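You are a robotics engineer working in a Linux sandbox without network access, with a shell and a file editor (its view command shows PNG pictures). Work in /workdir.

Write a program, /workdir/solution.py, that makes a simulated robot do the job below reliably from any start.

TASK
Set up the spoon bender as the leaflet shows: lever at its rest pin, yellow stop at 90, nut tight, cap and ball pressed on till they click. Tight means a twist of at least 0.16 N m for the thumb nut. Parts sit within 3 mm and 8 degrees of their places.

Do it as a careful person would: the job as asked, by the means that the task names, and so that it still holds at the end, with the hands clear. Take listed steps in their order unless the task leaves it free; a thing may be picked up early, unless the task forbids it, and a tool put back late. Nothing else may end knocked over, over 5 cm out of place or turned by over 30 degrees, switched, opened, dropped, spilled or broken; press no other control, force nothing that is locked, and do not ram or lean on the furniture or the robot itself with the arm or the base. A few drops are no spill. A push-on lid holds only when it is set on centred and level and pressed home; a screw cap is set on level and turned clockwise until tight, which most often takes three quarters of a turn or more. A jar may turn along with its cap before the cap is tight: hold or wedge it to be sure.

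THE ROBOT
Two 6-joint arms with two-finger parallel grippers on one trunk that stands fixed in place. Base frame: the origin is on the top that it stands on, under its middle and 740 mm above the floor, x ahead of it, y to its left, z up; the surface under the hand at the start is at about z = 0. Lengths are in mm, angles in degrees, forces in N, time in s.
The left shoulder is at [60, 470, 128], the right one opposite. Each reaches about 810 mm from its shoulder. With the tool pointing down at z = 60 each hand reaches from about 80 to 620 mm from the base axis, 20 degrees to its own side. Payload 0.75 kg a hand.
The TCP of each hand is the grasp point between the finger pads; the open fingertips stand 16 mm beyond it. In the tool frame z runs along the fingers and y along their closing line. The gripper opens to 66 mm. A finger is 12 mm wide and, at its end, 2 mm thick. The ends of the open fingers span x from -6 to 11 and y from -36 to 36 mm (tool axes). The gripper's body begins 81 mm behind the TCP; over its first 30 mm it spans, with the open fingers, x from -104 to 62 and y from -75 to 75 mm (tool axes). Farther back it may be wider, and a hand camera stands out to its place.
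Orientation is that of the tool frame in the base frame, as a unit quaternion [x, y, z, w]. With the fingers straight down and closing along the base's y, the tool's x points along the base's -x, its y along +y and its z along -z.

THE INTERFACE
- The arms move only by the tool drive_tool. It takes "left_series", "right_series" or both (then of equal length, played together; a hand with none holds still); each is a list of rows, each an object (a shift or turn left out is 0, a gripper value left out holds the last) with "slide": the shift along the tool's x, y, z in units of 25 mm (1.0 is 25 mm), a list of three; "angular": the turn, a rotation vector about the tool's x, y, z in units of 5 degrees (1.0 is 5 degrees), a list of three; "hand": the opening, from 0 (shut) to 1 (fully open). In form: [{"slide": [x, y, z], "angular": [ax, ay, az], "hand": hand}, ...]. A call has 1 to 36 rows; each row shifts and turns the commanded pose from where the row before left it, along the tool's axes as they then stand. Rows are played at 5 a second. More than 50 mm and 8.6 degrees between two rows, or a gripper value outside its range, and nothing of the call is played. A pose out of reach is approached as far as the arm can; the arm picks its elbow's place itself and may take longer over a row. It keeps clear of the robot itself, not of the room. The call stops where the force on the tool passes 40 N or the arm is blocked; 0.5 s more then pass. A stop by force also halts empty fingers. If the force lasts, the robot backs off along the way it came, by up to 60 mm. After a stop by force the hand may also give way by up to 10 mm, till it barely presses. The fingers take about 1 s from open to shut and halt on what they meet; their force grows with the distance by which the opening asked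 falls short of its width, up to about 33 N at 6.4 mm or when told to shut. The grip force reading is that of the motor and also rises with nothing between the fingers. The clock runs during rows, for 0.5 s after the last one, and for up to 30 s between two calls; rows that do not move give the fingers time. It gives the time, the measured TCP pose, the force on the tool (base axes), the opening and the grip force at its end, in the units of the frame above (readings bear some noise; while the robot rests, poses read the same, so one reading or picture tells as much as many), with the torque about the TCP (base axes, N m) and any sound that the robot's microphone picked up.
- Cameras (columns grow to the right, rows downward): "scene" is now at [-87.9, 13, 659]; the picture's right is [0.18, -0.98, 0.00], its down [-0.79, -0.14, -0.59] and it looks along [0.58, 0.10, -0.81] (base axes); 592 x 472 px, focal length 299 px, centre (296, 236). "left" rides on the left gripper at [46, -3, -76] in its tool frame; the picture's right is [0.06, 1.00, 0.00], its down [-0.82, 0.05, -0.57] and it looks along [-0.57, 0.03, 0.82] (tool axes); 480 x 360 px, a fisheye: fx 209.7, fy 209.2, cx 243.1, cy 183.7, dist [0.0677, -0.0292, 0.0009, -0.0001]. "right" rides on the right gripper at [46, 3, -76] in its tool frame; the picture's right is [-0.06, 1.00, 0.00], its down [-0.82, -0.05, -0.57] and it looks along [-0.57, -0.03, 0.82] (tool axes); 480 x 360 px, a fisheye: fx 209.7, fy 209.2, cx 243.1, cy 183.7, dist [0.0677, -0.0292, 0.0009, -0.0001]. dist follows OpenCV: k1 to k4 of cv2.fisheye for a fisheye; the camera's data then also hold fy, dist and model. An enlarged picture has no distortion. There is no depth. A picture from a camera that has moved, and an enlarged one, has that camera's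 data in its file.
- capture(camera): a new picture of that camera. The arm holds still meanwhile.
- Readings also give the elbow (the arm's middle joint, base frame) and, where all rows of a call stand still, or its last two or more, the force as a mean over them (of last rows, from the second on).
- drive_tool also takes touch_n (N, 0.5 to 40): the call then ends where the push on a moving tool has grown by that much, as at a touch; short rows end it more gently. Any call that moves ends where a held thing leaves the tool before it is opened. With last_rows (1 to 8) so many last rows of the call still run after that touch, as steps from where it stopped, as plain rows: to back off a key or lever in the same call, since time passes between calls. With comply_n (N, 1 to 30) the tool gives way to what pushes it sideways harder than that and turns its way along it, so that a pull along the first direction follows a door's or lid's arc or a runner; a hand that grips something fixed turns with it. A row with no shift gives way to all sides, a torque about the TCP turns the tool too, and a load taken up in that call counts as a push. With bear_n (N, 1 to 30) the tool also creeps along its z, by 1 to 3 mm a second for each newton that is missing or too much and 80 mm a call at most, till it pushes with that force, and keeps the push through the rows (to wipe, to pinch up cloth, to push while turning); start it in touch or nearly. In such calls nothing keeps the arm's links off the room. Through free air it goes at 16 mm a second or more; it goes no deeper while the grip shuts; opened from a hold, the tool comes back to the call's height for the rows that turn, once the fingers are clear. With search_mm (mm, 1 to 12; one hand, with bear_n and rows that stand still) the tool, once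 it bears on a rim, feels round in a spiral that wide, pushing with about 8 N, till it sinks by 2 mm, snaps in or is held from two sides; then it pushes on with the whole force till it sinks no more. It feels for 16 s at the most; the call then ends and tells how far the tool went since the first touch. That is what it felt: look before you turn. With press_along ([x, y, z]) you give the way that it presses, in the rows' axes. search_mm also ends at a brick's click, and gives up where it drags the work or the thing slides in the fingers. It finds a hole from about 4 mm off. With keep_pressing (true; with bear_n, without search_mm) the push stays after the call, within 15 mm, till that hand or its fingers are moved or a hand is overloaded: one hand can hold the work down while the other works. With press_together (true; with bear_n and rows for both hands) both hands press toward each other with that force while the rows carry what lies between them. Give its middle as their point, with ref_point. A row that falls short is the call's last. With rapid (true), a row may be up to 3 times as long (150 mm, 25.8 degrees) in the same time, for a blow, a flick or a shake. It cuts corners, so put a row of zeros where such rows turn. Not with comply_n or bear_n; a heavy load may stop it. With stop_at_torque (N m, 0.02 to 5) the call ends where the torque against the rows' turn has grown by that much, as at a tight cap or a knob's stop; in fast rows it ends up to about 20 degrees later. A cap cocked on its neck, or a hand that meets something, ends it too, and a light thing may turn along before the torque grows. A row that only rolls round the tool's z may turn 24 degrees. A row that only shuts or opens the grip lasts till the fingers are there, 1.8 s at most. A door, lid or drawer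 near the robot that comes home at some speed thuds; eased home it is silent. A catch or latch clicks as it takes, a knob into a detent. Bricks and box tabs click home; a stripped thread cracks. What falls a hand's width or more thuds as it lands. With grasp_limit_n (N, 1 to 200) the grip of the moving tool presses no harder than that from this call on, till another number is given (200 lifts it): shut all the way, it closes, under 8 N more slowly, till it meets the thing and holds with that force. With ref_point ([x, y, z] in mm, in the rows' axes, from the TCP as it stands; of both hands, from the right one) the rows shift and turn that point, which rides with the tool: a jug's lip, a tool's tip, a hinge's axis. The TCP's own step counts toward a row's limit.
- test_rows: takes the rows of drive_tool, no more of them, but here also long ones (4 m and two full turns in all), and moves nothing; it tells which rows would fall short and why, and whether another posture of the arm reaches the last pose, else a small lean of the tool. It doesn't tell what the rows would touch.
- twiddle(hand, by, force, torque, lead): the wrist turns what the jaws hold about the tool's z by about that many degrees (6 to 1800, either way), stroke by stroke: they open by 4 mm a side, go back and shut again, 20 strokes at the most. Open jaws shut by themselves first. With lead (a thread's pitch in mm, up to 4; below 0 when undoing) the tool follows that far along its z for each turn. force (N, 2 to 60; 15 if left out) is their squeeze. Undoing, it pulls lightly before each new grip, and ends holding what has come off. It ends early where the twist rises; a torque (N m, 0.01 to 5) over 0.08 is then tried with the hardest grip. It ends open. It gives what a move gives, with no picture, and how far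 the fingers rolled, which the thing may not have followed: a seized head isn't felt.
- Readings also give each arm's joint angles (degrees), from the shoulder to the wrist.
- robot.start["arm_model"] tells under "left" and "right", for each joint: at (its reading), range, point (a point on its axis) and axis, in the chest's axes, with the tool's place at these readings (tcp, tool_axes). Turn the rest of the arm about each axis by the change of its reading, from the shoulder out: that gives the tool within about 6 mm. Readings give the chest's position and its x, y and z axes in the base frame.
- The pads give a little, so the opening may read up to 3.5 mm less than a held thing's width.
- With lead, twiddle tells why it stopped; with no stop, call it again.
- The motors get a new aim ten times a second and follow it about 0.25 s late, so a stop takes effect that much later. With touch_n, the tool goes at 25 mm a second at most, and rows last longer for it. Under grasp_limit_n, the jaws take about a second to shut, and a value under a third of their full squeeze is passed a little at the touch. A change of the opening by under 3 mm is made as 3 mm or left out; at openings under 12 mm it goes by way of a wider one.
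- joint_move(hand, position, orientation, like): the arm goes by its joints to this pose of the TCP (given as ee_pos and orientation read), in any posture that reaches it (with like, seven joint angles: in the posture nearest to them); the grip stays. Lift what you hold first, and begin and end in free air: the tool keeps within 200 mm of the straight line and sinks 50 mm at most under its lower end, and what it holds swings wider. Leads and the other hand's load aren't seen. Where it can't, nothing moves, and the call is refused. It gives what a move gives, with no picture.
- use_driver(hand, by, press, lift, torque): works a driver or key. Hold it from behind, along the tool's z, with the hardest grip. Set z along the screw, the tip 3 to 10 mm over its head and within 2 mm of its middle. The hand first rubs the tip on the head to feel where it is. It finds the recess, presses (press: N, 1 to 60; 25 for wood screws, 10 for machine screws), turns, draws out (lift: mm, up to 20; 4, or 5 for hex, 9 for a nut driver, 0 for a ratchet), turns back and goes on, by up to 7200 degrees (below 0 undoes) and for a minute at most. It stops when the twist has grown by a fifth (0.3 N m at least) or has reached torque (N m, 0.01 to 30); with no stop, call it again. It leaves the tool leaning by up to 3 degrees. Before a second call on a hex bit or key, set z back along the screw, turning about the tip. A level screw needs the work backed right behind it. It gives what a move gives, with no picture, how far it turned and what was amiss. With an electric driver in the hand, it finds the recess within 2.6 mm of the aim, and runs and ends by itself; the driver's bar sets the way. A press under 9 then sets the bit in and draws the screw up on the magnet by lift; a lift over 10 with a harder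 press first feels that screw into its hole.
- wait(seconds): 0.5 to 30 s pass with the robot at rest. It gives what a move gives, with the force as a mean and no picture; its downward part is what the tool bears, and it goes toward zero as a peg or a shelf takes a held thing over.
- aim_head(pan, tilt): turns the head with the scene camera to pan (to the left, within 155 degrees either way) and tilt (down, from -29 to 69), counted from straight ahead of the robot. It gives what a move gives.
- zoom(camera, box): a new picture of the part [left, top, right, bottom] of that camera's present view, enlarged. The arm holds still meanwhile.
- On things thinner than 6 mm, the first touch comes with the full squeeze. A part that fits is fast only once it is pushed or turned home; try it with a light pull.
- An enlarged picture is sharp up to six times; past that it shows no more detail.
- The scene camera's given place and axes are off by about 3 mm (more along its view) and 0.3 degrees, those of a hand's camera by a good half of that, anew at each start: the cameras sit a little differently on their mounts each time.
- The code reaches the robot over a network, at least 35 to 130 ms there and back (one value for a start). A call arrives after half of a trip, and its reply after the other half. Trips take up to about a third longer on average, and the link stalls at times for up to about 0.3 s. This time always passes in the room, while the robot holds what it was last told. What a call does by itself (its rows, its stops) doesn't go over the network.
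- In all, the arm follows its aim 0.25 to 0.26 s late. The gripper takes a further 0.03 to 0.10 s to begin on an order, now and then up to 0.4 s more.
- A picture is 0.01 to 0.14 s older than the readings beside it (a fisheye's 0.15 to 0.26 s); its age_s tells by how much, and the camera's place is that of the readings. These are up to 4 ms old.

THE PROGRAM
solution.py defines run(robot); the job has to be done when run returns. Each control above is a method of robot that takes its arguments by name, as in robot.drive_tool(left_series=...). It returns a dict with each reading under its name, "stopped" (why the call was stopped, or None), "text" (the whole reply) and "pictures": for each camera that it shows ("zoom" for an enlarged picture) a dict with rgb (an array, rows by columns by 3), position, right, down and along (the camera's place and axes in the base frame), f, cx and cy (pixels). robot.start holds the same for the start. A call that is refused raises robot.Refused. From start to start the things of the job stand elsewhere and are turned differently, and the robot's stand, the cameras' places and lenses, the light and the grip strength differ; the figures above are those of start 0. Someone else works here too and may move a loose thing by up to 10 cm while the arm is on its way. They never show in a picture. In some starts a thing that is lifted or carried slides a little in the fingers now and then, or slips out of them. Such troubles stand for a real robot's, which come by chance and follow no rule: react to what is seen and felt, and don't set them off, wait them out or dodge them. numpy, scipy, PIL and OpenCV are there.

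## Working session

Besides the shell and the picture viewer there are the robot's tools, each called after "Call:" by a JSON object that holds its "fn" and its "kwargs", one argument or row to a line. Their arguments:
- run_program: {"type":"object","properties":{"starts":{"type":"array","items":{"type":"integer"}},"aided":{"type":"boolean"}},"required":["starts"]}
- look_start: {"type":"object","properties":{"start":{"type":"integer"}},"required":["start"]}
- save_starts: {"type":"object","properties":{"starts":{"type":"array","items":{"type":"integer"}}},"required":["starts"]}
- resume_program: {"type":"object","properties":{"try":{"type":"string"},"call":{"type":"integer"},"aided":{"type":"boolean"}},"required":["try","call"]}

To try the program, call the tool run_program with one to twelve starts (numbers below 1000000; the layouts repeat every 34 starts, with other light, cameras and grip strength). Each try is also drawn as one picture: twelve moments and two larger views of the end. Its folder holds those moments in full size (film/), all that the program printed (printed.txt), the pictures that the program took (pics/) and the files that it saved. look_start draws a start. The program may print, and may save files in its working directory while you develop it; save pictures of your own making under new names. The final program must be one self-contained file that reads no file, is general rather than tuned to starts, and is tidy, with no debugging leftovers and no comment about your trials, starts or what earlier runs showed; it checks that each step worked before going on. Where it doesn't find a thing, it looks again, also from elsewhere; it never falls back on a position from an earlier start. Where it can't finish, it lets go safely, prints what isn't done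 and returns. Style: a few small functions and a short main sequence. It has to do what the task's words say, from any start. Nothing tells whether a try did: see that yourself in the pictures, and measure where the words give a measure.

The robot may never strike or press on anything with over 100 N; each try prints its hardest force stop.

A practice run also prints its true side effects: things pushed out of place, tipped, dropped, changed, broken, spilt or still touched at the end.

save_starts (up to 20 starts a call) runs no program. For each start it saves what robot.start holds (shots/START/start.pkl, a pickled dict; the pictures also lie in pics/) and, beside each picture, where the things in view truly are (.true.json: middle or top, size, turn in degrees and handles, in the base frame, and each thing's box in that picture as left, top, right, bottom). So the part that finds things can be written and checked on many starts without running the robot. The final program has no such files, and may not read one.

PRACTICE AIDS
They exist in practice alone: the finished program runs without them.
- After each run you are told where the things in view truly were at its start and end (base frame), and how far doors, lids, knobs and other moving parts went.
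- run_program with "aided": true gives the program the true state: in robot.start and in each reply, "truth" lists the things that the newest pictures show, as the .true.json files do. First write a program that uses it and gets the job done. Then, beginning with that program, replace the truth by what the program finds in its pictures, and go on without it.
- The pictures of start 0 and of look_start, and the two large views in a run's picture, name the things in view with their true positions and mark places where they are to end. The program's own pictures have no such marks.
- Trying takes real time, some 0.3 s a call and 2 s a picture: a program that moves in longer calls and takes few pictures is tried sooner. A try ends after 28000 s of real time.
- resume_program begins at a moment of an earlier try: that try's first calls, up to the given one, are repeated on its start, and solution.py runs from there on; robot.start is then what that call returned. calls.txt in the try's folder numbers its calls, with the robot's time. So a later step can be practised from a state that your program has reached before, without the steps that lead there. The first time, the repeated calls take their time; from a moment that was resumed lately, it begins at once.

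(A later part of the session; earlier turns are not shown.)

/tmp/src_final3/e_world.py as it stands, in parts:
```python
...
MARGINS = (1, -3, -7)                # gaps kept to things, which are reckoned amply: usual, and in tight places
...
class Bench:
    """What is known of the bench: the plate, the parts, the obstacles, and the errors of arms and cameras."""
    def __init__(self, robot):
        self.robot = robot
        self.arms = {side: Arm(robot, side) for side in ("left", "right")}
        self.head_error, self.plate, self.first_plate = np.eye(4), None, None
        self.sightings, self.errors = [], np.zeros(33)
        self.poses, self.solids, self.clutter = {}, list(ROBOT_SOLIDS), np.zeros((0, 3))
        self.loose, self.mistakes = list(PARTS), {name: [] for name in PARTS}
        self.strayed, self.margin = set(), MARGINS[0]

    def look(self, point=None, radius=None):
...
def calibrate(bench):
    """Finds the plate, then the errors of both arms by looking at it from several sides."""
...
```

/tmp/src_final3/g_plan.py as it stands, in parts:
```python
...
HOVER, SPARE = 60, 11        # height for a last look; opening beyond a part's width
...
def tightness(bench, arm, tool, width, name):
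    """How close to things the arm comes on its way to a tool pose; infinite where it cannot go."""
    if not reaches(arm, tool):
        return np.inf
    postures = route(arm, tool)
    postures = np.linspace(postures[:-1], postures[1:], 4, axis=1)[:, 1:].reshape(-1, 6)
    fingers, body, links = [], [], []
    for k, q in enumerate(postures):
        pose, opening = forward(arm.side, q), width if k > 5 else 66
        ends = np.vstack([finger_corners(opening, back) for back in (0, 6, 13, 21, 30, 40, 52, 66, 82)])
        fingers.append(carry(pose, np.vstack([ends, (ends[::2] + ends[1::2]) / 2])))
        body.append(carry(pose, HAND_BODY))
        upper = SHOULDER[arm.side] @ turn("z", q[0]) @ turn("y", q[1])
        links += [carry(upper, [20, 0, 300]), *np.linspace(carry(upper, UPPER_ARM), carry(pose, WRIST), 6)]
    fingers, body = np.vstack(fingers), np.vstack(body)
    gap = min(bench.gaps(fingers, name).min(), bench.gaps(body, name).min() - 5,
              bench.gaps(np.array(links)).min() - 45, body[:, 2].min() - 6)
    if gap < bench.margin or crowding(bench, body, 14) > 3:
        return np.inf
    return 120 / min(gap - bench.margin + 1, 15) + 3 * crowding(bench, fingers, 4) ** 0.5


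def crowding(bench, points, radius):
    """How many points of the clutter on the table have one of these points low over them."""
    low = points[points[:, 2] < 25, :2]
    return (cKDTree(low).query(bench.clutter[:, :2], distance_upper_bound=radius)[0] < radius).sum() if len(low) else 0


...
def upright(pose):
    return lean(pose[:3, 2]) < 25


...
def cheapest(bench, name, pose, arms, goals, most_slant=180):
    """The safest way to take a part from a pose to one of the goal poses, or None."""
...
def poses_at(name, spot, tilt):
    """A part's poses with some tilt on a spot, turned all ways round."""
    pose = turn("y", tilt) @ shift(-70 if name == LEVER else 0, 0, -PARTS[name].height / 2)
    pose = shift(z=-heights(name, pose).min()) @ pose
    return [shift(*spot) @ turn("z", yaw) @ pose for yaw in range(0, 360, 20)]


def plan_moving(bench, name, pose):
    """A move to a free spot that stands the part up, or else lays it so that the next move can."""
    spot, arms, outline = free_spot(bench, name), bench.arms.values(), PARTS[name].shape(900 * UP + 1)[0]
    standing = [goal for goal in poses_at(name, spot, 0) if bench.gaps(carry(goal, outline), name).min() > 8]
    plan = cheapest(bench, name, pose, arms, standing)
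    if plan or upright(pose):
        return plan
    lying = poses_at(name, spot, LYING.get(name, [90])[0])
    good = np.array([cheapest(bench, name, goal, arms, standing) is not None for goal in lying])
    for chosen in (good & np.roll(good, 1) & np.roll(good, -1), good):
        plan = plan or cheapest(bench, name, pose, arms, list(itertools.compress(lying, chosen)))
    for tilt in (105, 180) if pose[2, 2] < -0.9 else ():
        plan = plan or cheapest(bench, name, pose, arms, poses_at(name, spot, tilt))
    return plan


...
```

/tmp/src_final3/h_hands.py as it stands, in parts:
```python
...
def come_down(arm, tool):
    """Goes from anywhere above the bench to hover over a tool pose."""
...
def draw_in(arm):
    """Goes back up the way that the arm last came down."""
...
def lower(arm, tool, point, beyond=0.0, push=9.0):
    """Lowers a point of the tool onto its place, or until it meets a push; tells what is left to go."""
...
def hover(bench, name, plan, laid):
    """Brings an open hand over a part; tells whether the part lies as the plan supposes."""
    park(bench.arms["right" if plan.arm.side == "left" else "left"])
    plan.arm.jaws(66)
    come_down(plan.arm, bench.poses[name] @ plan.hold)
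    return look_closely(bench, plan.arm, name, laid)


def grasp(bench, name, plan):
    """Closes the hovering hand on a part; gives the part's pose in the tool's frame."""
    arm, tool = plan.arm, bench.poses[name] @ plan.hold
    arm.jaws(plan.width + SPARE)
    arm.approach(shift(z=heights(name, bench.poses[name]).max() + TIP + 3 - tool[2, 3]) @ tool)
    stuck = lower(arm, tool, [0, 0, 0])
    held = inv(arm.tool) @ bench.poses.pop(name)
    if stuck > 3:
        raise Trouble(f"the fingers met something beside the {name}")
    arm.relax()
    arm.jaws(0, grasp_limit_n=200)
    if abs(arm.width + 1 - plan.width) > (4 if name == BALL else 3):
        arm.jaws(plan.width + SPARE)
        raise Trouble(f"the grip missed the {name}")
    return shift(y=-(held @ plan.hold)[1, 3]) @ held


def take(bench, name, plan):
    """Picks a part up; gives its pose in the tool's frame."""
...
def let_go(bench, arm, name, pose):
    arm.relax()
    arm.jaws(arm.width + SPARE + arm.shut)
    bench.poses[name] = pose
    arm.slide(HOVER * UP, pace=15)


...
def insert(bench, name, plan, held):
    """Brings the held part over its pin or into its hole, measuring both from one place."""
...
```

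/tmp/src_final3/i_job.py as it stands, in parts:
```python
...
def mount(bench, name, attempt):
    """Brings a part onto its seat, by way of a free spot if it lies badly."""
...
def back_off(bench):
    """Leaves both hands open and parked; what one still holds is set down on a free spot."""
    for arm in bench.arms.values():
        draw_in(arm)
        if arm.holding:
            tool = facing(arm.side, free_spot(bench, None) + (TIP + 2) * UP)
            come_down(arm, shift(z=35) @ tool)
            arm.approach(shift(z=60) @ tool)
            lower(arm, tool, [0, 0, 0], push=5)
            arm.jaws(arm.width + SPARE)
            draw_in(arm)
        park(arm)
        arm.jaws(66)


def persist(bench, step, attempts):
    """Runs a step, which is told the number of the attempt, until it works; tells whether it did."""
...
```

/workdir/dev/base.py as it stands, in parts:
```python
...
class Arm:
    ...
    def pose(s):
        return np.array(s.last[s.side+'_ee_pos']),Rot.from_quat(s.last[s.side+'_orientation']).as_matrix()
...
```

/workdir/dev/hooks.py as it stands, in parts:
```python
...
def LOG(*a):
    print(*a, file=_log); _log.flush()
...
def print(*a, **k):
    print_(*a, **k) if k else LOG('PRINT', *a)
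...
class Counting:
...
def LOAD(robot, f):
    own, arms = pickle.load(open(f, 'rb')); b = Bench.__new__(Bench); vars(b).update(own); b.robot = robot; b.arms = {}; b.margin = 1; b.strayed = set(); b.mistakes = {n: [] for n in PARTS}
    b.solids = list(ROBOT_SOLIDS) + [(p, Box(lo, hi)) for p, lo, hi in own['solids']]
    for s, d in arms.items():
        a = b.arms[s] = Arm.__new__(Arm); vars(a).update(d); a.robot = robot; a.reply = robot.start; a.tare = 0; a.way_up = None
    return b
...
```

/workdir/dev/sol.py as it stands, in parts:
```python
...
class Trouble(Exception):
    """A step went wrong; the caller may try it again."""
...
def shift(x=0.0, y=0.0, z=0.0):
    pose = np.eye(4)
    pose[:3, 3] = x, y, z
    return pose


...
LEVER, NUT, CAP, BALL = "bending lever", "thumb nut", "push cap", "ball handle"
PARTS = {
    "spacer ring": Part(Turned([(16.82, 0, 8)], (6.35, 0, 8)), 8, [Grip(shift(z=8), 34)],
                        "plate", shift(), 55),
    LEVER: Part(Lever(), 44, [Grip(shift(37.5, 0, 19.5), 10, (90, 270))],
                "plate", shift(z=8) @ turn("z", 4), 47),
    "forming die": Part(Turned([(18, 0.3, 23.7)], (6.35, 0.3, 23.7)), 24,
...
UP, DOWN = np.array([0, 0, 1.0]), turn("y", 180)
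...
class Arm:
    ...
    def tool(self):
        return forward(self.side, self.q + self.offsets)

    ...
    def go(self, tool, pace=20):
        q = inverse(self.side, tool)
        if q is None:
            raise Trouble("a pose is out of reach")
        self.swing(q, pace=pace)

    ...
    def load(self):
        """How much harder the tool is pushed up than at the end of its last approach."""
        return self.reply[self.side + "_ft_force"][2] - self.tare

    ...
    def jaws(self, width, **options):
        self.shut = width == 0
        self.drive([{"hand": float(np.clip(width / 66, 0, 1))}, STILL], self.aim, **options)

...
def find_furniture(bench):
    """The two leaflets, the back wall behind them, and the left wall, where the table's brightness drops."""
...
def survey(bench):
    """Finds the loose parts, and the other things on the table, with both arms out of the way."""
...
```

View /workdir/view/m.png

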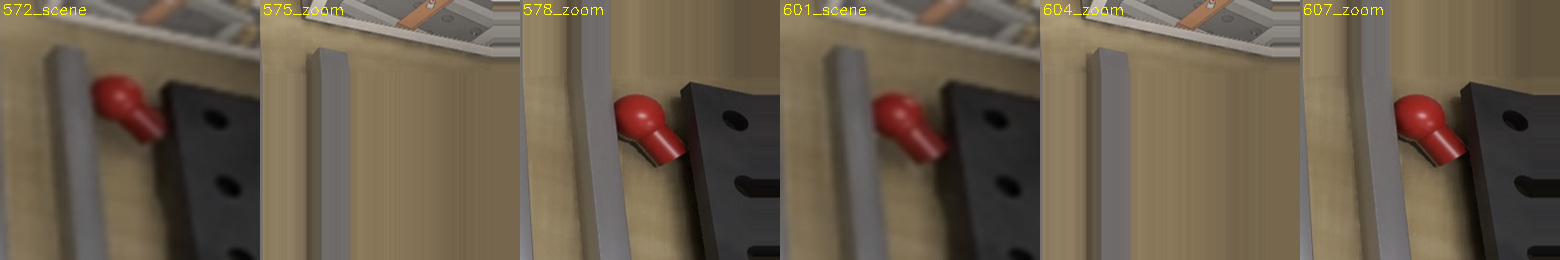

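```bash
cd /workdir && python3 - <<'EOF'
import sys; sys.path.insert(0,'dev'); from ed import *
sub('i_job.py','''            lower(arm, tool, [0, 0, 0], push=5)
            arm.jaws(arm.width + SPARE)
''','''            lower(arm, tool, [0, 0, 0], push=5)
            arm.jaws(66)
''')
sub('h_hands.py','''    arm.jaws(arm.width + SPARE + arm.shut)
''','''    arm.jaws(max(arm.width + arm.shut, PARTS[name].grips[0].width) + SPARE)
''')
sub('h_hands.py','''    if stuck > 3:
        raise''','''    if stuck > 3:
        bench.blocked.append(tool)
        raise''')
sub('h_hands.py','''        arm.jaws(plan.width + SPARE)
        raise Trouble(f"the grip missed''','''        arm.jaws(max(plan.width, arm.width, PARTS[name].grips[0].width) + SPARE)
        raise Trouble(f"the grip missed''')
sub('e_world.py','''        self.strayed, self.margin = set(), MARGINS[0]
''','''        self.strayed, self.blocked, self.margin = set(), [], MARGINS[0]
''')
sub('g_plan.py','''    return 120 / min(gap - bench.margin + 1, 15) + 3 * crowding(bench, fingers, 4) ** 0.5
''','''    alike = [abs(tool[:3, 1] @ other[:3, 1]) ** 12 for other in bench.blocked if norm((tool - other)[:3, 3]) < 20]
    return 120 / min(gap - bench.margin + 1, 15) + 3 * crowding(bench, fingers, 4) ** 0.5 + 40 * sum(alike)
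''')
sub('g_plan.py','''    """How close to things the arm comes on its way to a tool pose; infinite where it cannot go."""''','''    """How close to things, seen or felt, the arm comes on its way to a tool pose; infinite where it cannot go."""''')
EOF
sed -i 's/b.margin = 1;/b.margin = 1; b.blocked = [];/' dev/hooks.py dev/plantest.py
cat > dev/gap.py <<'EOF'
class Done(Exception): pass
def run(robot):
    robot = Counting(robot); b = Bench(robot); calibrate(b); find_furniture(b); survey(b)
    px, py = b.plate[:2, 3].round(); base = np.array([5 * round(px / 5) - 275, 5 * round(py / 5) - 130, 0.])
    rng = np.random.default_rng(int(abs(b.errors[0]) * 1e5))
    def fitting(bench, name, pose):
        if upright(pose) and pose[1, 3] > -150 + base[1] and pose[0, 3] < 290: raise Done()
    globals()['plan_fitting'] = fitting
    for name, spot in ((BALL, (385, -372, 0)), ('angle stop', (330, -250, 0)), (BALL, (300, -310, 0))):
        try:
            back_off(b); b.strayed.add(name); b.poses.pop(name, None); survey(b); arm = b.arms['right']; goal = spot + base + 40 * UP
            for _ in range(3):
                plan = cheapest(b, name, b.poses[name], [arm], poses_at(name, goal, 80 if name == BALL else 60))
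                if plan and hover(b, name, plan, False): break
                draw_in(arm)
            take(b, name, plan); come_down(arm, plan.goal @ plan.hold); arm.go(plan.goal @ plan.hold); arm.jaws(66); draw_in(arm)
            LOG('PRINT INJECT', name, goal); robot.wait(seconds=3)
            try: persist(b, lambda attempt: mount(b, name, attempt + 1), 9); LOG('PRINT gave up')
            except Done: LOG('PRINT recovered', b.poses[name][:3, 3].round())
        except Exception: LOG('PRINT', traceback.format_exc()[-300:])
    back_off(b)
EOF
dev/build.sh dev/gap.py
```

```text
(no output)
```

Call:
{"fn": "run_program", "kwargs": {
  "starts": [155,145,147],
  "aided": true
}}

```text
start 155: the program ran to its end; ended at 2274 s after 1099 calls; force stops 0; side effects: none; picture: runs/050_start155/film.png
truly, at the start (base frame, mm): spacer ring middle [105.0, 11.0, 4.0], turned 168.0 degrees; bending lever middle [306.0, -65.0, 22.0], turned 0.0 degrees; forming die middle [377.0, 292.0, 12.0], turned -41.0 degrees; roller middle [427.0, -58.0, 12.0], turned -10.0 degrees; tall stop middle [551.0, -146.0, 29.0], turned -23.0 degrees; angle stop middle [321.0, -121.0, 21.0], turned 69.0 degrees; thumb nut middle [202.0, 279.0, 12.0], turned 48.0 degrees; push cap middle [276.0, -124.0, 8.0], turned 36.0 degrees; ball handle middle [410.0, 65.0, 15.0], turned 67.0 degrees; short stop rack middle [410.0, -140.0, 10.0], turned -90.0 degrees; short tube middle [310.0, -220.0, 10.0], turned 0.0 degrees; leaflet middle [560.0, 112.0, 133.0], turned -90.0 degrees; short tube middle [430.0, -220.0, 10.0], turned 0.0 degrees; long tube middle [350.0, -280.0, 10.0], turned 0.0 degrees; long tube middle [330.0, -340.0, 10.0], turned 0.0 degrees
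truly, at the end (base frame, mm): spacer ring middle [105.0, 11.0, 4.0], turned 168.0 degrees; bending lever middle [306.0, -65.0, 22.0], turned 0.0 degrees; forming die middle [377.0, 292.0, 12.0], turned -41.0 degrees; roller middle [427.0, -58.0, 12.0], turned -10.0 degrees; tall stop middle [551.0, -146.0, 29.0], turned -23.0 degrees; angle stop middle [335.0, -244.0, 8.0], turned -89.0 degrees; thumb nut middle [202.0, 279.0, 12.0], turned 48.0 degrees; push cap middle [276.0, -124.0, 8.0], turned 36.0 degrees; ball handle middle [259.0, -309.0, 15.0], turned -89.0 degrees; long tube middle [319.0, -339.0, 10.0], turned -1.0 degrees; long tube middle [348.0, -282.0, 10.0], turned 0.0 degrees; short tube middle [309.0, -220.0, 10.0], turned 0.0 degrees; leaflet middle [576.0, -541.0, 133.0], turned -91.0 degrees; short tube middle [430.0, -220.0, 10.0], turned 0.0 degrees; short stop rack middle [410.0, -140.0, 10.0], turned -90.0 degrees; clamp bar middle [320.0, -740.0, 6.0], turned -90.0 degrees

start 145: the program ran to its end; ended at 1684 s after 811 calls; force stops 0; side effects: jig long was pushed out of place; picture: runs/050_start145/film.png
truly, at the start (base frame, mm): spacer ring middle [212.0, 308.0, 4.0], turned -16.0 degrees; bending lever middle [330.0, -72.0, 22.0], turned -5.0 degrees; forming die middle [353.0, 340.0, 12.0], turned 25.0 degrees; roller middle [287.0, 258.0, 12.0], turned -83.0 degrees; tall stop middle [520.0, -116.0, 29.0], turned 162.0 degrees; angle stop middle [344.0, -150.0, 25.0], turned -81.0 degrees; thumb nut middle [271.0, 333.0, 12.0], turned -5.0 degrees; push cap middle [146.0, -10.0, 8.0], turned 75.0 degrees; ball handle middle [154.0, -166.0, 15.0], turned -140.0 degrees; leaflet middle [574.0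, -540.0, 133.0], turned -90.0 degrees; long tube middle [330.0, -340.0, 10.0], turned 0.0 degrees; long tube middle [350.0, -280.0, 10.0], turned 0.0 degrees; short tube middle [430.0, -220.0, 10.0], turned 0.0 degrees; short tube middle [310.0, -220.0, 10.0], turned 0.0 degrees; clamp bar middle [320.0, -740.0, 6.0], turned -90.0 degrees; locating stop middle [392.0, -807.0, 29.0], turned -90.0 degrees
truly, at the end (base frame, mm): spacer ring middle [212.0, 308.0, 4.0], turned -16.0 degrees; bending lever middle [330.0, -72.0, 22.0], turned -5.0 degrees; forming die middle [353.0, 340.0, 12.0], turned 25.0 degrees; roller middle [287.0, 258.0, 12.0], turned -83.0 degrees; tall stop middle [520.0, -116.0, 29.0], turned 162.0 degrees; angle stop middle [330.0, -253.0, 8.0], turned 93.0 degrees; thumb nut middle [271.0, 333.0, 12.0], turned -5.0 degrees; push cap middle [146.0, -10.0, 8.0], turned 75.0 degrees; ball handle middle [165.0, 57.0, 25.0], turned -15.0 degrees; long tube middle [325.0, -340.0, 10.0], turned 0.0 degrees; long tube middle [347.0, -284.0, 10.0], turned 6.0 degrees; short tube middle [310.0, -220.0, 10.0], turned 0.0 degrees; leaflet middle [574.0, -540.0, 133.0], turned -90.0 degrees; short tube middle [430.0, -220.0, 10.0], turned 0.0 degrees; short stop rack middle [365.0, -148.0, 10.0], turned -79.0 degrees; clamp bar middle [320.0, -740.0, 6.0], turned -90.0 degrees

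start 147: the program ran to its end; ended at 1970 s after 860 calls; force stops 0; side effects: none; picture: runs/050_start147/film.png
truly, at the start (base frame, mm): spacer ring middle [248.0, 285.0, 4.0], turned -93.0 degrees; bending lever middle [355.0, -44.0, 22.0], turned -2.0 degrees; forming die middle [401.0, 337.0, 12.0], turned -166.0 degrees; roller middle [170.0, 301.0, 12.0], turned -116.0 degrees; tall stop middle [400.0, -150.0, 33.0], turned -106.0 degrees; angle stop middle [352.0, -137.0, 25.0], turned -106.0 degrees; thumb nut middle [371.0, 245.0, 12.0], turned 165.0 degrees; push cap middle [232.0, -172.0, 8.0], turned 5.0 degrees; ball handle middle [167.0, -34.0, 15.0], turned 2.0 degrees; leaflet middle [574.0, -540.0, 133.0], turned -90.0 degrees; long tube middle [330.0, -340.0, 10.0], turned 0.0 degrees; long tube middle [350.0, -280.0, 10.0], turned 0.0 degrees; short tube middle [430.0, -220.0, 10.0], turned 0.0 degrees; short tube middle [310.0, -220.0, 10.0], turned 0.0 degrees; clamp bar middle [320.0, -740.0, 6.0], turned -90.0 degrees; leaflet middle [559.0, 100.0, 133.0], turned -90.0 degrees
truly, at the end (base frame, mm): spacer ring middle [248.0, 285.0, 4.0], turned -93.0 degrees; bending lever middle [355.0, -44.0, 22.0], turned -2.0 degrees; forming die middle [401.0, 337.0, 12.0], turned -166.0 degrees; roller middle [170.0, 301.0, 12.0], turned -116.0 degrees; tall stop middle [397.0, -151.0, 33.0], turned -103.0 degrees; angle stop middle [163.0, 50.0, 21.0], turned -64.0 degrees; thumb nut middle [371.0, 245.0, 12.0], turned 165.0 degrees; push cap middle [232.0, -172.0, 8.0], turned 5.0 degrees; ball handle middle [382.0, -304.0, 18.0], turned 112.0 degrees; long tube middle [319.0, -344.0, 10.0], turned -1.0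 degrees; long tube middle [353.0, -278.0, 10.0], turned 0.0 degrees; short tube middle [310.0, -220.0, 10.0], turned 1.0 degrees; leaflet middle [575.0, -540.0, 133.0], turned -90.0 degrees; short tube middle [430.0, -220.0, 10.0], turned 0.0 degrees; short stop rack middle [373.0, -145.0, 10.0], turned -103.0 degrees; clamp bar middle [320.0, -740.0, 6.0], turned -90.0 degrees
```

```bash
cd /workdir; cp dev/final3.py solution.py; for d in runs/050_*; do echo "## $d"; sed -n '/INJECT/,$p' $d/log.txt | grep -E "PRINT|take|Error" | cut -c1-110; done
```

```text
## runs/050_start145
PRINT INJECT ball handle [ 380. -377.   40.]
 take right w 33 slant 50 tilt 31 to [165.  55.   0.] 0
PRINT the fingers met something beside the ball handle
 take right w 33 slant 40 tilt 42 to [165.  55.   0.] 0
PRINT recovered [165.  55.   0.]
 take right w 16 slant 10 tilt 10 to [ 306.81 -255.     44.03] 60
PRINT INJECT angle stop [ 325. -255.   40.]
 take right w 16 slant 55 tilt 25 to [180.  -50.   -0.6] 0
PRINT the fingers met something beside the angle stop
 take right w 16 slant 50 tilt 30 to [180.  -50.   -0.6] 0
PRINT the fingers met something beside the angle stop
 take right w 16 slant 45 tilt 35 to [180.  -50.   -0.6] 0
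PRINT the fingers met something beside the angle stop
 take right w 16 slant 55 tilt 28 to [180.  -50.   -0.6] 0
PRINT the fingers met something beside the angle stop
 take right w 16 slant 60 tilt 25 to [180.  -50.   -0.6] 0
PRINT the fingers met something beside the angle stop
 take right w 16 slant 55 tilt 29 to [180.  -50.   -0.6] 0
PRINT the fingers met something beside the angle stop
 take right w 16 slant 50 tilt 32 to [180.  -50.   -0.6] 0
PRINT the fingers met something beside the angle stop
 take right w 16 slant 60 tilt 26 to [180.  -50.   -0.6] 0
PRINT the fingers met something beside the angle stop
 take right w 16 slant 55 tilt 28 to [180.  -50.   -0.6] 0
PRINT the fingers met something beside the angle stop
PRINT gave up
 take right w 33 slant 80 tilt 9 to [ 270.38 -315.     50.83] 80
PRINT INJECT ball handle [ 295. -315.   40.]
 take right w 33 slant 0 tilt 0 to [165.  55.   0.] 0
PRINT recovered [165.  55.   0.]
## runs/050_start147
PRINT INJECT ball handle [ 385. -367.   40.]
 take right w 33 slant 40 tilt 41 to [165. -50.   0.] 0
PRINT the fingers met something beside the ball handle
 take right w 33 slant 60 tilt 20 to [165. -50.   0.] 0
PRINT the fingers met something beside the ball handle
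 take right w 33 slant 50 tilt 31 to [165. -50.   0.] 0
PRINT the fingers met something beside the ball handle
 take right w 33 slant 55 tilt 31 to [165. -50.   0.] 0
PRINT recovered [165. -50.   0.]
 take right w 16 slant 35 tilt 35 to [ 311.81 -245.     44.03] 60
PRINT INJECT angle stop [ 330. -245.   40.]
 take right w 16 slant 45 tilt 35 to [165.   55.   -0.6] 0
PRINT recovered [165.  55.  -1.]
 take right w 33 slant 35 tilt 35 to [ 275.38 -305.     50.83] 80
PRINT INJECT ball handle [ 300. -305.   40.]
 take right w 33 slant 55 tilt 26 to [165. -50.   0.] 0
PRINT the fingers met something beside the ball handle
 take right w 33 slant 45 tilt 36 to [165. -50.   0.] 0
PRINT the fingers met something beside the ball handle
 take right w 33 slant 55 tilt 29 to [165. -50.   0.] 0
PRINT the fingers met something beside the ball handle
 take right w 33 slant 60 tilt 27 to [165. -50.   0.] 0
PRINT the fingers met something beside the ball handle
 take right w 33 slant 60 tilt 26 to [165. -50.   0.] 0
PRINT a move was cut short: a pose is out of reach
 take right w 22 slant 50 tilt 31 to [165. -50.   0.] 0
PRINT the fingers met something beside the ball handle
 take right w 33 slant 60 tilt 26 to [165. -50.   0.] 0
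PRINT a move was cut short: a pose is out of reach
 take right w 33 slant 60 tilt 25 to [165. -50.   0.] 0
PRINT the fingers met something beside the ball handle
 take right w 33 slant 61 tilt 22 to [165. -50.   0.] 0
PRINT the fingers met something beside the ball handle
PRINT gave up
## runs/050_start155
PRINT INJECT ball handle [ 385. -372.   40.]
 take right w 33 slant 50 tilt 30 to [165. -50.   0.] 0
PRINT the fingers met something beside the ball handle
 take right w 33 slant 51 tilt 30 to [165. -50.   0.] 0
PRINT the fingers met something beside the ball handle
 take right w 33 slant 55 tilt 31 to [165. -50.   0.] 0
PRINT the arm did not get where it was sent
 take right w 33 slant 55 tilt 31 to [165. -50.   0.] 0
PRINT the arm did not get where it was sent
 take right w 33 slant 55 tilt 31 to [165. -50.   0.] 0
PRINT a move was cut short: a pose is out of reach
 take right w 33 slant 55 tilt 31 to [165. -50.   0.] 0
PRINT a move was cut short: a pose is out of reach
 take right w 33 slant 55 tilt 33 to [165. -50.   0.] 0
PRINT the fingers met something beside the ball handle
 take right w 33 slant 55 tilt 31 to [165. -50.   0.] 0
PRINT recovered [165. -50.   0.]
 take right w 16 slant 20 tilt 20 to [ 311.81 -250.     44.03] 60
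PRINT INJECT angle stop [ 330. -250.   40.]
 take right w 16 slant 45 tilt 34 to [165.   55.   -0.6] 0
PRINT the fingers met something beside the angle stop
 take right w 16 slant 45 tilt 35 to [165.   55.   -0.6] 0
PRINT the fingers met something beside the angle stop
 take right w 16 slant 45 tilt 35 to [165.   55.   -0.6] 0
PRINT the grip missed the angle stop
 take right w 16 slant 45 tilt 35 to [165.   55.   -0.6] 0
PRINT the grip missed the angle stop
 take right w 16 slant 45 tilt 35 to [165.   55.   -0.6] 0
PRINT the fingers met something beside the angle stop
 take right w 16 slant 55 tilt 29 to [165.   55.   -0.6] 0
PRINT the fingers met something beside the angle stop
 take right w 16 slant 45 tilt 37 to [165.   55.   -0.6] 0
PRINT the fingers met something beside the angle stop
 take right w 16 slant 45 tilt 36 to [165.   55.   -0.6] 0
PRINT the fingers met something beside the angle stop
 take right w 16 slant 50 tilt 32 to [165.   55.   -0.6] 0
PRINT the fingers met something beside the angle stop
PRINT gave up
 take right w 33 slant 20 tilt 20 to [ 295.72 -334.25   50.83] 80
PRINT INJECT ball handle [ 300. -310.   40.]
 take right w 33 slant 50 tilt 30 to [165. -50.   0.] 0
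PRINT the fingers met something beside the ball handle
 take right w 33 slant 60 tilt 20 to [165. -50.   0.] 0
PRINT the fingers met something beside the ball handle
 take right w 22 slant 50 tilt 30 to [165. -50.   0.] 0
PRINT the fingers met something beside the ball handle
 take right w 33 slant 55 tilt 31 to [165. -50.   0.] 0
PRINT the fingers met something beside the ball handle
 take right w 33 slant 55 tilt 32 to [165. -50.   0.] 0
PRINT the fingers met something beside the ball handle
 take right w 33 slant 40 tilt 43 to [165. -50.   0.] 0
PRINT the fingers met something beside the ball handle
 take right w 22 slant 50 tilt 30 to [165. -50.   0.] 0
PRINT the fingers met something beside the ball handle
 take right w 33 slant 60 tilt 25 to [165. -50.   0.] 0
PRINT the fingers met something beside the ball handle
 take right w 33 slant 55 tilt 32 to [165. -50.   0.] 0
PRINT the fingers met something beside the ball handle
PRINT gave up
```

```bash
cd /workdir && python3 - <<'EOF'
import sys; sys.path.insert(0,'dev'); from ed import *
sub('h_hands.py','''    if stuck > 3:
        bench.blocked.append(tool)
        raise''','''    if stuck > 3:
        raise''')
sub('h_hands.py','''    arm, tool = plan.arm, bench.poses[name] @ plan.hold
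    arm.jaws(plan.width + SPARE)
''','''    arm, tool = plan.arm, bench.poses[name] @ plan.hold
    bench.tried.append(tool)
    arm.jaws(plan.width + SPARE)
''')
sub('h_hands.py','''    return shift(y=-(held @ plan.hold)[1, 3]) @ held
''','''    bench.tried.clear()
    return shift(y=-(held @ plan.hold)[1, 3]) @ held
''')
sub('e_world.py','''        self.strayed, self.blocked, self.margin = set(), [], MARGINS[0]
''','''        self.strayed, self.margin = set(), MARGINS[0]
        self.tried = []                  # the tool poses of the grips that failed since the last good one
''')
sub('g_plan.py','for other in bench.blocked if','for other in bench.tried if')
sub('g_plan.py','''    """A move to a free spot that stands the part up, or else lays it so that the next move can."""''',
'''    """A move to a free spot that stands the part up, or else lays it so that the next move can.

    Where a grip has just failed, the part is first taken out as it lies, which needs less room.
    """''')
sub('g_plan.py','''    plan = cheapest(bench, name, pose, arms, standing)
    if plan or upright(pose):
        return plan
''','''    at_once, plan = cheapest(bench, name, pose, arms, standing), None
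    if upright(pose) or at_once and all(norm((pose - tool)[:2, 3]) > 60 for tool in bench.tried):
        return at_once
''')
sub('g_plan.py','''poses_at(name, spot, tilt))
    return plan
''','''poses_at(name, spot, tilt))
    return plan or at_once
''')
EOF
sed -i 's/b.blocked = \[\];/b.tried = [];/' dev/hooks.py dev/plantest.py; dev/build.sh dev/gap.py
```

```text
(no output)
```

Call:
{"fn": "run_program", "kwargs": {
  "starts": [155,145,147],
  "aided": true
}}

```text
start 155: the program ran to its end; ended at 790 s after 383 calls; force stops 0; side effects: none; picture: runs/051_start155/film.png
truly, at the start (base frame, mm): spacer ring middle [105.0, 11.0, 4.0], turned 168.0 degrees; bending lever middle [306.0, -65.0, 22.0], turned 0.0 degrees; forming die middle [377.0, 292.0, 12.0], turned -41.0 degrees; roller middle [427.0, -58.0, 12.0], turned -10.0 degrees; tall stop middle [551.0, -146.0, 29.0], turned -23.0 degrees; angle stop middle [321.0, -121.0, 21.0], turned 69.0 degrees; thumb nut middle [202.0, 279.0, 12.0], turned 48.0 degrees; push cap middle [276.0, -124.0, 8.0], turned 36.0 degrees; ball handle middle [410.0, 65.0, 15.0], turned 67.0 degrees; short stop rack middle [410.0, -140.0, 10.0], turned -90.0 degrees; short tube middle [310.0, -220.0, 10.0], turned 0.0 degrees; leaflet middle [560.0, 112.0, 133.0], turned -90.0 degrees; short tube middle [430.0, -220.0, 10.0], turned 0.0 degrees; long tube middle [350.0, -280.0, 10.0], turned 0.0 degrees; long tube middle [330.0, -340.0, 10.0], turned 0.0 degrees
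truly, at the end (base frame, mm): spacer ring middle [105.0, 11.0, 4.0], turned 168.0 degrees; bending lever middle [306.0, -65.0, 22.0], turned 0.0 degrees; forming die middle [377.0, 292.0, 12.0], turned -41.0 degrees; roller middle [427.0, -58.0, 12.0], turned -10.0 degrees; tall stop middle [551.0, -146.0, 29.0], turned -23.0 degrees; angle stop middle [165.0, -53.0, 21.0], turned -39.0 degrees; thumb nut middle [202.0, 279.0, 12.0], turned 48.0 degrees; push cap middle [276.0, -124.0, 8.0], turned 36.0 degrees; ball handle middle [410.0, 65.0, 15.0], turned 67.0 degrees; long tube middle [330.0, -340.0, 10.0], turned 0.0 degrees; long tube middle [350.0, -280.0, 10.0], turned 0.0 degrees; short tube middle [309.0, -218.0, 10.0], turned 2.0 degrees; leaflet middle [574.0, -540.0, 133.0], turned -90.0 degrees; short tube middle [431.0, -213.0, 10.0], turned -1.0 degrees; clamp bar middle [320.0, -740.0, 6.0], turned -90.0 degrees; short stop rack middle [410.0, -140.0, 10.0], turned -90.0 degrees

start 145: the program ran to its end; ended at 1274 s after 618 calls; force stops 1, the hardest at 43 N; side effects: jig long was pushed out of place; picture: runs/051_start145/film.png
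truly, at the start (base frame, mm): spacer ring middle [212.0, 308.0, 4.0], turned -16.0 degrees; bending lever middle [330.0, -72.0, 22.0], turned -5.0 degrees; forming die middle [353.0, 340.0, 12.0], turned 25.0 degrees; roller middle [287.0, 258.0, 12.0], turned -83.0 degrees; tall stop middle [520.0, -116.0, 29.0], turned 162.0 degrees; angle stop middle [344.0, -150.0, 25.0], turned -81.0 degrees; thumb nut middle [271.0, 333.0, 12.0], turned -5.0 degrees; push cap middle [146.0, -10.0, 8.0], turned 75.0 degrees; ball handle middle [154.0, -166.0, 15.0], turned -140.0 degrees; leaflet middle [574.0, -540.0, 133.0], turned -90.0 degrees; long tube middle [330.0, -340.0, 10.0], turned 0.0 degrees; long tube middle [350.0, -280.0, 10.0], turned 0.0 degrees; short tube middle [430.0, -220.0, 10.0], turned 0.0 degrees; short tube middle [310.0, -220.0, 10.0], turned 0.0 degrees; clamp bar middle [320.0, -740.0, 6.0], turned -90.0 degrees; locating stop middle [392.0, -807.0, 29.0], turned -90.0 degrees
truly, at the end (base frame, mm): spacer ring middle [212.0, 308.0, 4.0], turned -16.0 degrees; bending lever middle [330.0, -72.0, 22.0], turned -5.0 degrees; forming die middle [353.0, 340.0, 12.0], turned 25.0 degrees; roller middle [287.0, 258.0, 12.0], turned -83.0 degrees; tall stop middle [520.0, -116.0, 29.0], turned 162.0 degrees; angle stop middle [179.0, -51.0, 21.0], turned -52.0 degrees; thumb nut middle [271.0, 333.0, 12.0], turned -5.0 degrees; push cap middle [146.0, -10.0, 8.0], turned 75.0 degrees; ball handle middle [158.0, 65.0, 15.0], turned 32.0 degrees; long tube middle [330.0, -340.0, 10.0], turned 0.0 degrees; long tube middle [348.0, -288.0, 10.0], turned 6.0 degrees; short tube middle [310.0, -215.0, 10.0], turned 4.0 degrees; leaflet middle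 [574.0, -540.0, 133.0], turned -90.0 degrees; short tube middle [430.0, -220.0, 10.0], turned 0.0 degrees; short stop rack middle [364.0, -147.0, 10.0], turned -81.0 degrees; clamp bar middle [320.0, -740.0, 6.0], turned -90.0 degrees

start 147: the program ran to its end; ended at 2202 s after 971 calls; force stops 0; side effects: none; picture: runs/051_start147/film.png
truly, at the start (base frame, mm): spacer ring middle [248.0, 285.0, 4.0], turned -93.0 degrees; bending lever middle [355.0, -44.0, 22.0], turned -2.0 degrees; forming die middle [401.0, 337.0, 12.0], turned -166.0 degrees; roller middle [170.0, 301.0, 12.0], turned -116.0 degrees; tall stop middle [400.0, -150.0, 33.0], turned -106.0 degrees; angle stop middle [352.0, -137.0, 25.0], turned -106.0 degrees; thumb nut middle [371.0, 245.0, 12.0], turned 165.0 degrees; push cap middle [232.0, -172.0, 8.0], turned 5.0 degrees; ball handle middle [167.0, -34.0, 15.0], turned 2.0 degrees; leaflet middle [574.0, -540.0, 133.0], turned -90.0 degrees; long tube middle [330.0, -340.0, 10.0], turned 0.0 degrees; long tube middle [350.0, -280.0, 10.0], turned 0.0 degrees; short tube middle [430.0, -220.0, 10.0], turned 0.0 degrees; short tube middle [310.0, -220.0, 10.0], turned 0.0 degrees; clamp bar middle [320.0, -740.0, 6.0], turned -90.0 degrees; leaflet middle [559.0, 100.0, 133.0], turned -90.0 degrees
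truly, at the end (base frame, mm): spacer ring middle [248.0, 285.0, 4.0], turned -93.0 degrees; bending lever middle [355.0, -44.0, 22.0], turned -2.0 degrees; forming die middle [401.0, 337.0, 12.0], turned -166.0 degrees; roller middle [170.0, 301.0, 12.0], turned -116.0 degrees; tall stop middle [397.0, -151.0, 33.0], turned -103.0 degrees; angle stop middle [163.0, 54.0, 21.0], turned 165.0 degrees; thumb nut middle [371.0, 245.0, 12.0], turned 165.0 degrees; push cap middle [232.0, -172.0, 8.0], turned 5.0 degrees; ball handle middle [163.0, -53.0, 25.0], turned 141.0 degrees; long tube middle [326.0, -339.0, 10.0], turned -1.0 degrees; long tube middle [348.0, -276.0, 10.0], turned 2.0 degrees; short tube middle [290.0, -214.0, 10.0], turned -14.0 degrees; leaflet middle [574.0, -540.0, 133.0], turned -90.0 degrees; short tube middle [430.0, -220.0, 10.0], turned 0.0 degrees; short stop rack middle [373.0, -145.0, 10.0], turned -103.0 degrees; clamp bar middle [320.0, -740.0, 6.0], turned -90.0 degrees
```

```bash
cd /workdir; cp dev/final3.py solution.py; for d in runs/051_*; do echo "## $d"; sed -n '/INJECT/,$p' $d/log.txt | grep -E "PRINT|take|Error" | sed -E 's/ take (.)[a-z]* w ([0-9.]+) slant ([0-9]+) tilt ([0-9]+) to .*\] ([0-9]+)/\1 w\2 t\4>\5/; s/PRINT the fingers met.*/MET/; s/PRINT INJECT/\n/; s/PRINT //' | tr '\n' ';' | sed 's/; \([ba]\)/\n\1/g'; echo; done
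```

```text
## runs/051_start145

ball handle [ 380. -377.   40.];r w33 t37>0;MET;r w33 t1>80;MET;r w22 t1>80;MET;r w50 t10>80;l w33 t22>0;recovered [165.  55.   0.];r w16 t35>60;
angle stop [ 325. -255.   40.];r w16 t30>0;MET;r w16 t0>80;MET;r w16 t0>80;r w16 t20>0;recovered [180. -50.  -1.];r w33 t0>80;
ball handle [ 295. -315.   40.];r w33 t0>0;recovered [165.  55.   0.];
## runs/051_start147

ball handle [ 385. -367.   40.];r w33 t26>0;MET;r w33 t1>80;r w33 t20>0;recovered [165. -50.   0.];r w16 t35>60;
angle stop [ 330. -245.   40.];r w16 t30>0;MET;r w16 t1>80;MET;r w16 t2>80;MET;r w16 t13>80;MET;r w16 t17>80;MET;r w16 t13>80;MET;r w16 t17>80;MET;r w16 t15>80;MET;r w16 t15>80;l w16 t25>0;recovered [165.  55.  -1.];r w33 t45>80;
ball handle [ 300. -305.   40.];r w33 t39>0;MET;r w22 t1>80;MET;r w33 t1>80;MET;r w50 t15>80;r w33 t21>0;recovered [165. -50.   0.];
## runs/051_start155

angle stop [ 330. -250.   40.];r w16 t30>0;the grip missed the angle stop;r w16 t1>80;the part slipped out of the fingers;r w16 t20>0;MET;r w16 t1>80;r w16 t25>0;recovered [165. -50.  -1.];ake', plan.arm.side, 'w', plan.width, 'slant %.0f' % lean(-plan.hold[:3, 2]), 'tilt %.0f' % lean(-(b.poses[name] @ plan.hold)[:3, 2]), 'to', plan.goal[:3, 3], round(lean(plan.goal[:3, 2]))); return old(b, name, plan);AttributeError: 'NoneType' object has no attribute 'arm';
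```

```bash
cd /workdir; grep -nE "#|PRINT| take" runs/051_start145/log.txt | cut -c1-150; python3 - <<'EOF'
import pickle
D=pickle.load(open('/workdir/runs/051_start145/drives.pkl','rb'))
print([(d['n'],d['F']) for d in D if d['stop']])
EOF
```

```text
6: take right w 33 slant 80 tilt 1 to [ 355.38 -377.     50.83] 80
8:PRINT INJECT ball handle [ 380. -377.   40.]
14: take right w 33 slant 45 tilt 37 to [165.  55.   0.] 0
15:PRINT the fingers met something beside the ball handle
21: take right w 33 slant 80 tilt 1 to [183.89  39.15  10.97] 80
22:   # 115 {'stopped in row 2 (right hand)': 'the force on the tool passed its limit at 43 N (the readings are from '}
23:PRINT the fingers met something beside the ball handle
29: take right w 22 slant 80 tilt 1 to [152.67  33.65  10.97] 80
30:PRINT the fingers met something beside the ball handle
36: take right w 50 slant 90 tilt 10 to [152.67  33.65  10.97] 80
41: take left w 33 slant 60 tilt 22 to [165.  55.   0.] 0
44:PRINT recovered [165.  55.   0.]
48: take right w 16 slant 35 tilt 35 to [ 306.81 -255.     44.03] 60
50:PRINT INJECT angle stop [ 325. -255.   40.]
60: take right w 16 slant 50 tilt 30 to [180.  -50.   -0.6] 0
61:PRINT the fingers met something beside the angle stop
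67: take right w 16 slant 80 tilt 0 to [169.68 -67.88   4.95] 80
68:PRINT the fingers met something beside the angle stop
74: take right w 16 slant 80 tilt 0 to [164.18 -63.27   4.95] 80
79: take right w 16 slant 60 tilt 20 to [180.  -50.   -0.6] 0
82:PRINT recovered [180. -50.  -1.]
86: take right w 33 slant 80 tilt 0 to [ 270.38 -315.     50.83] 80
88:PRINT INJECT ball handle [ 295. -315.   40.]
96: take right w 33 slant 0 tilt 0 to [165.  55.   0.] 0
99:PRINT recovered [165.  55.   0.]
[(115, [-0.6, -0.8, 3.6])]
```

```bash
cd /workdir; ls; ls dev; wc -l dev/src/*; diff -r /tmp/src_final3 dev/src
```

```text
dev
pics
runs
shots
solution.py
start0
view
V.pkl
V2.pkl
base.py
build.sh
capeval.py
capeval2.py
capfit.py
cl.py
closeshow.py
closetest.py
dr.py
drops.py
ed.py
err1.py
err2.py
final1.py
final2.py
final3.py
findtest.py
fitf.py
fitp.py
fitp2.py
fr.py
gap.py
geo.py
hooks.py
kin.py
lint.py
ly.py
lying.py
lying2.py
mont.py
mos.py
none.py
p2.py
p3.py
p4.py
p5.py
p6.py
p7.py
p8.py
plantest.py
plate0.py
plate1.py
plate2.py
room.py
s.sh
sol.py
sol_prev.py
src
stiff.py
sum.py
surv.py
survall.py
truthw.py
x1.py
x155.py
x2.py
   90 dev/src/a_geometry.py
  177 dev/src/b_shapes.py
  144 dev/src/c_vision.py
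  186 dev/src/d_arm.py
  165 dev/src/e_world.py
  265 dev/src/f_find.py
  161 dev/src/g_plan.py
  143 dev/src/h_hands.py
  200 dev/src/i_job.py
 1531 total
diff -r /tmp/src_final3/e_world.py dev/src/e_world.py
22a23
>         self.tried = []                  # the tool poses of the grips that failed since the last good one
diff -r /tmp/src_final3/g_plan.py dev/src/g_plan.py
29c29
<     """How close to things the arm comes on its way to a tool pose; infinite where it cannot go."""
---
>     """How close to things, seen or felt, the arm comes on its way to a tool pose; infinite where it cannot go."""
47c47,48
<     return 120 / min(gap - bench.margin + 1, 15) + 3 * crowding(bench, fingers, 4) ** 0.5
---
>     alike = [abs(tool[:3, 1] @ other[:3, 1]) ** 12 for other in bench.tried if norm((tool - other)[:3, 3]) < 20]
>     return 120 / min(gap - bench.margin + 1, 15) + 3 * crowding(bench, fingers, 4) ** 0.5 + 40 * sum(alike)
131c132,135
<     """A move to a free spot that stands the part up, or else lays it so that the next move can."""
---
>     """A move to a free spot that stands the part up, or else lays it so that the next move can.
> 
>     Where a grip has just failed, the part is first taken out as it lies, which needs less room.
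>     """
134,136c138,140
<     plan = cheapest(bench, name, pose, arms, standing)
<     if plan or upright(pose):
<         return plan
---
>     at_once, plan = cheapest(bench, name, pose, arms, standing), None
>     if upright(pose) or at_once and all(norm((pose - tool)[:2, 3]) > 60 for tool in bench.tried):
>         return at_once
143c147
<     return plan
---
>     return plan or at_once
diff -r /tmp/src_final3/h_hands.py dev/src/h_hands.py
71a72
>     bench.tried.append(tool)
81c82
<         arm.jaws(plan.width + SPARE)
---
>         arm.jaws(max(plan.width, arm.width, PARTS[name].grips[0].width) + SPARE)
82a84
>     bench.tried.clear()
97c99
<     arm.jaws(arm.width + SPARE + arm.shut)
---
>     arm.jaws(max(arm.width + arm.shut, PARTS[name].grips[0].width) + SPARE)
diff -r /tmp/src_final3/i_job.py dev/src/i_job.py
163c163
<             arm.jaws(arm.width + SPARE)
---
>             arm.jaws(66)
```

```bash
cd /workdir; cat dev/build.sh; cat dev/dr.py; cat dev/s.sh; python3 dev/dr.py 051_start145 100 120
```

```text
#!/bin/bash
# usage: build.sh [harness.py]  -> solution.py
cd /workdir; cat dev/src/*.py > dev/sol.py
if [ -n "$1" ]; then cat dev/sol.py dev/hooks.py "$1" > solution.py
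else python3 -c "
import re
s=open('dev/sol.py').read()
open('solution.py','w').write(re.sub(r'(?m)^ *NOTE\(.*\n','',s).rstrip()+'\n')"
fi
python3 -m py_compile solution.py && rm -rf __pycache__
"""python3 dev/dr.py RUN n0 n1 [x,y,z]: the drives of a run"""
import sys; sys.path.insert(0,'/workdir/dev')
from stiff import *
D=pickle.load(open('/workdir/runs/%s/drives.pkl'%sys.argv[1],'rb')); p=eval(sys.argv[4]) if len(sys.argv)>4 else [0,0,0]
for d in D:
    if not int(sys.argv[2])<=d['n']<=int(sys.argv[3]): continue
    T=forward(d['side'],d['q']+d['off'])
    print(d['n'],d['side'][0],carry(T,p).round(1),T[:2,2].round(2),d['F'],d['w'],*(['q',d['q'].round()] if len(sys.argv)>5 else []),'STOP' if d['stop'] else '',d['heard'] or '')
#!/bin/bash
python3 /workdir/dev/sum.py "$@" | sed -E -e 's/ #[0-9]* left went: \[[^]]*\](, : sank)?//g' -e 's/ #[0-9]* snap P ([0-9]+) \[[^]]*\] \[[^]]*\]/ snap\1/' -e 's/ h[0-3]( |$)/ /g' -e 's/ h[0-3]( |$)/ /g' -e 's/ #[0-9]* : tq//g' -e 's/array//' -e 's/ <([lr]) 0\/0>/ \1/g' -e 's/^[a-z]+ ([a-z]+ [0-9]) @[0-9]+/\1/' -e 's/^roller ([0-9]) @[0-9]+/roller \1/' | cut -c1-260
105 r [ 309.8 -432.6  245.4] [0.01 0.  ] [0.6, -0.1, -0.7] 65.9  
106 r [ 375.  -373.5   85.7] [-0.    0.01] [0.0, 0.1, 1.1] 65.9  
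108 r [ 374.5 -373.8   84.6] [-0.    0.01] [1.4, 0.5, 1.7] 43.9  
109 r [ 374.2 -373.7   83.2] [-0.01  0.01] [-2.1, -0.6, 0.5] 43.9  
110 r [ 378.6 -372.3   69.7] [-0.    0.01] [0.1, 0.0, 2.1] 43.9  
111 r [ 376.8 -372.1   61.8] [-0.    0.01] [0.5, 0.2, 1.3] 43.9  
112 r [ 373.8 -367.5   55.1] [-0.    0.01] [1.6, -0.8, 7.0] 44.3  
113 r [ 373.9 -367.3   55.1] [0.   0.01] [-2.4, -2.7, 14.1] 44.6  
114 r [ 373.9 -366.9   54.9] [0.   0.01] [-6.6, -5.4, 29.0] 45.0  
115 r [ 373.9 -367.3   55. ] [0.01 0.01] [-0.6, -0.8, 3.6] 44.3 STOP 
116 l [312.8 432.7 246. ] [0.   0.01] [0.0, -0.5, -0.1] 65.9  
117 r [ 371.1 -368.5   79.6] [-0.01  0.  ] [-0.6, -0.6, -3.7] 43.9  
118 r [ 390.9 -368.4  203.8] [0.02 0.  ] [-5.2, 0.0, -2.7] 43.9  
119 r [ 318.1 -432.   241.3] [ 0. -0.] [4.7, 0.7, 2.4] 43.9  
120 r [ 318.  -432.   241.2] [ 0. -0.] [3.4, 1.1, 1.2] 65.9  
```

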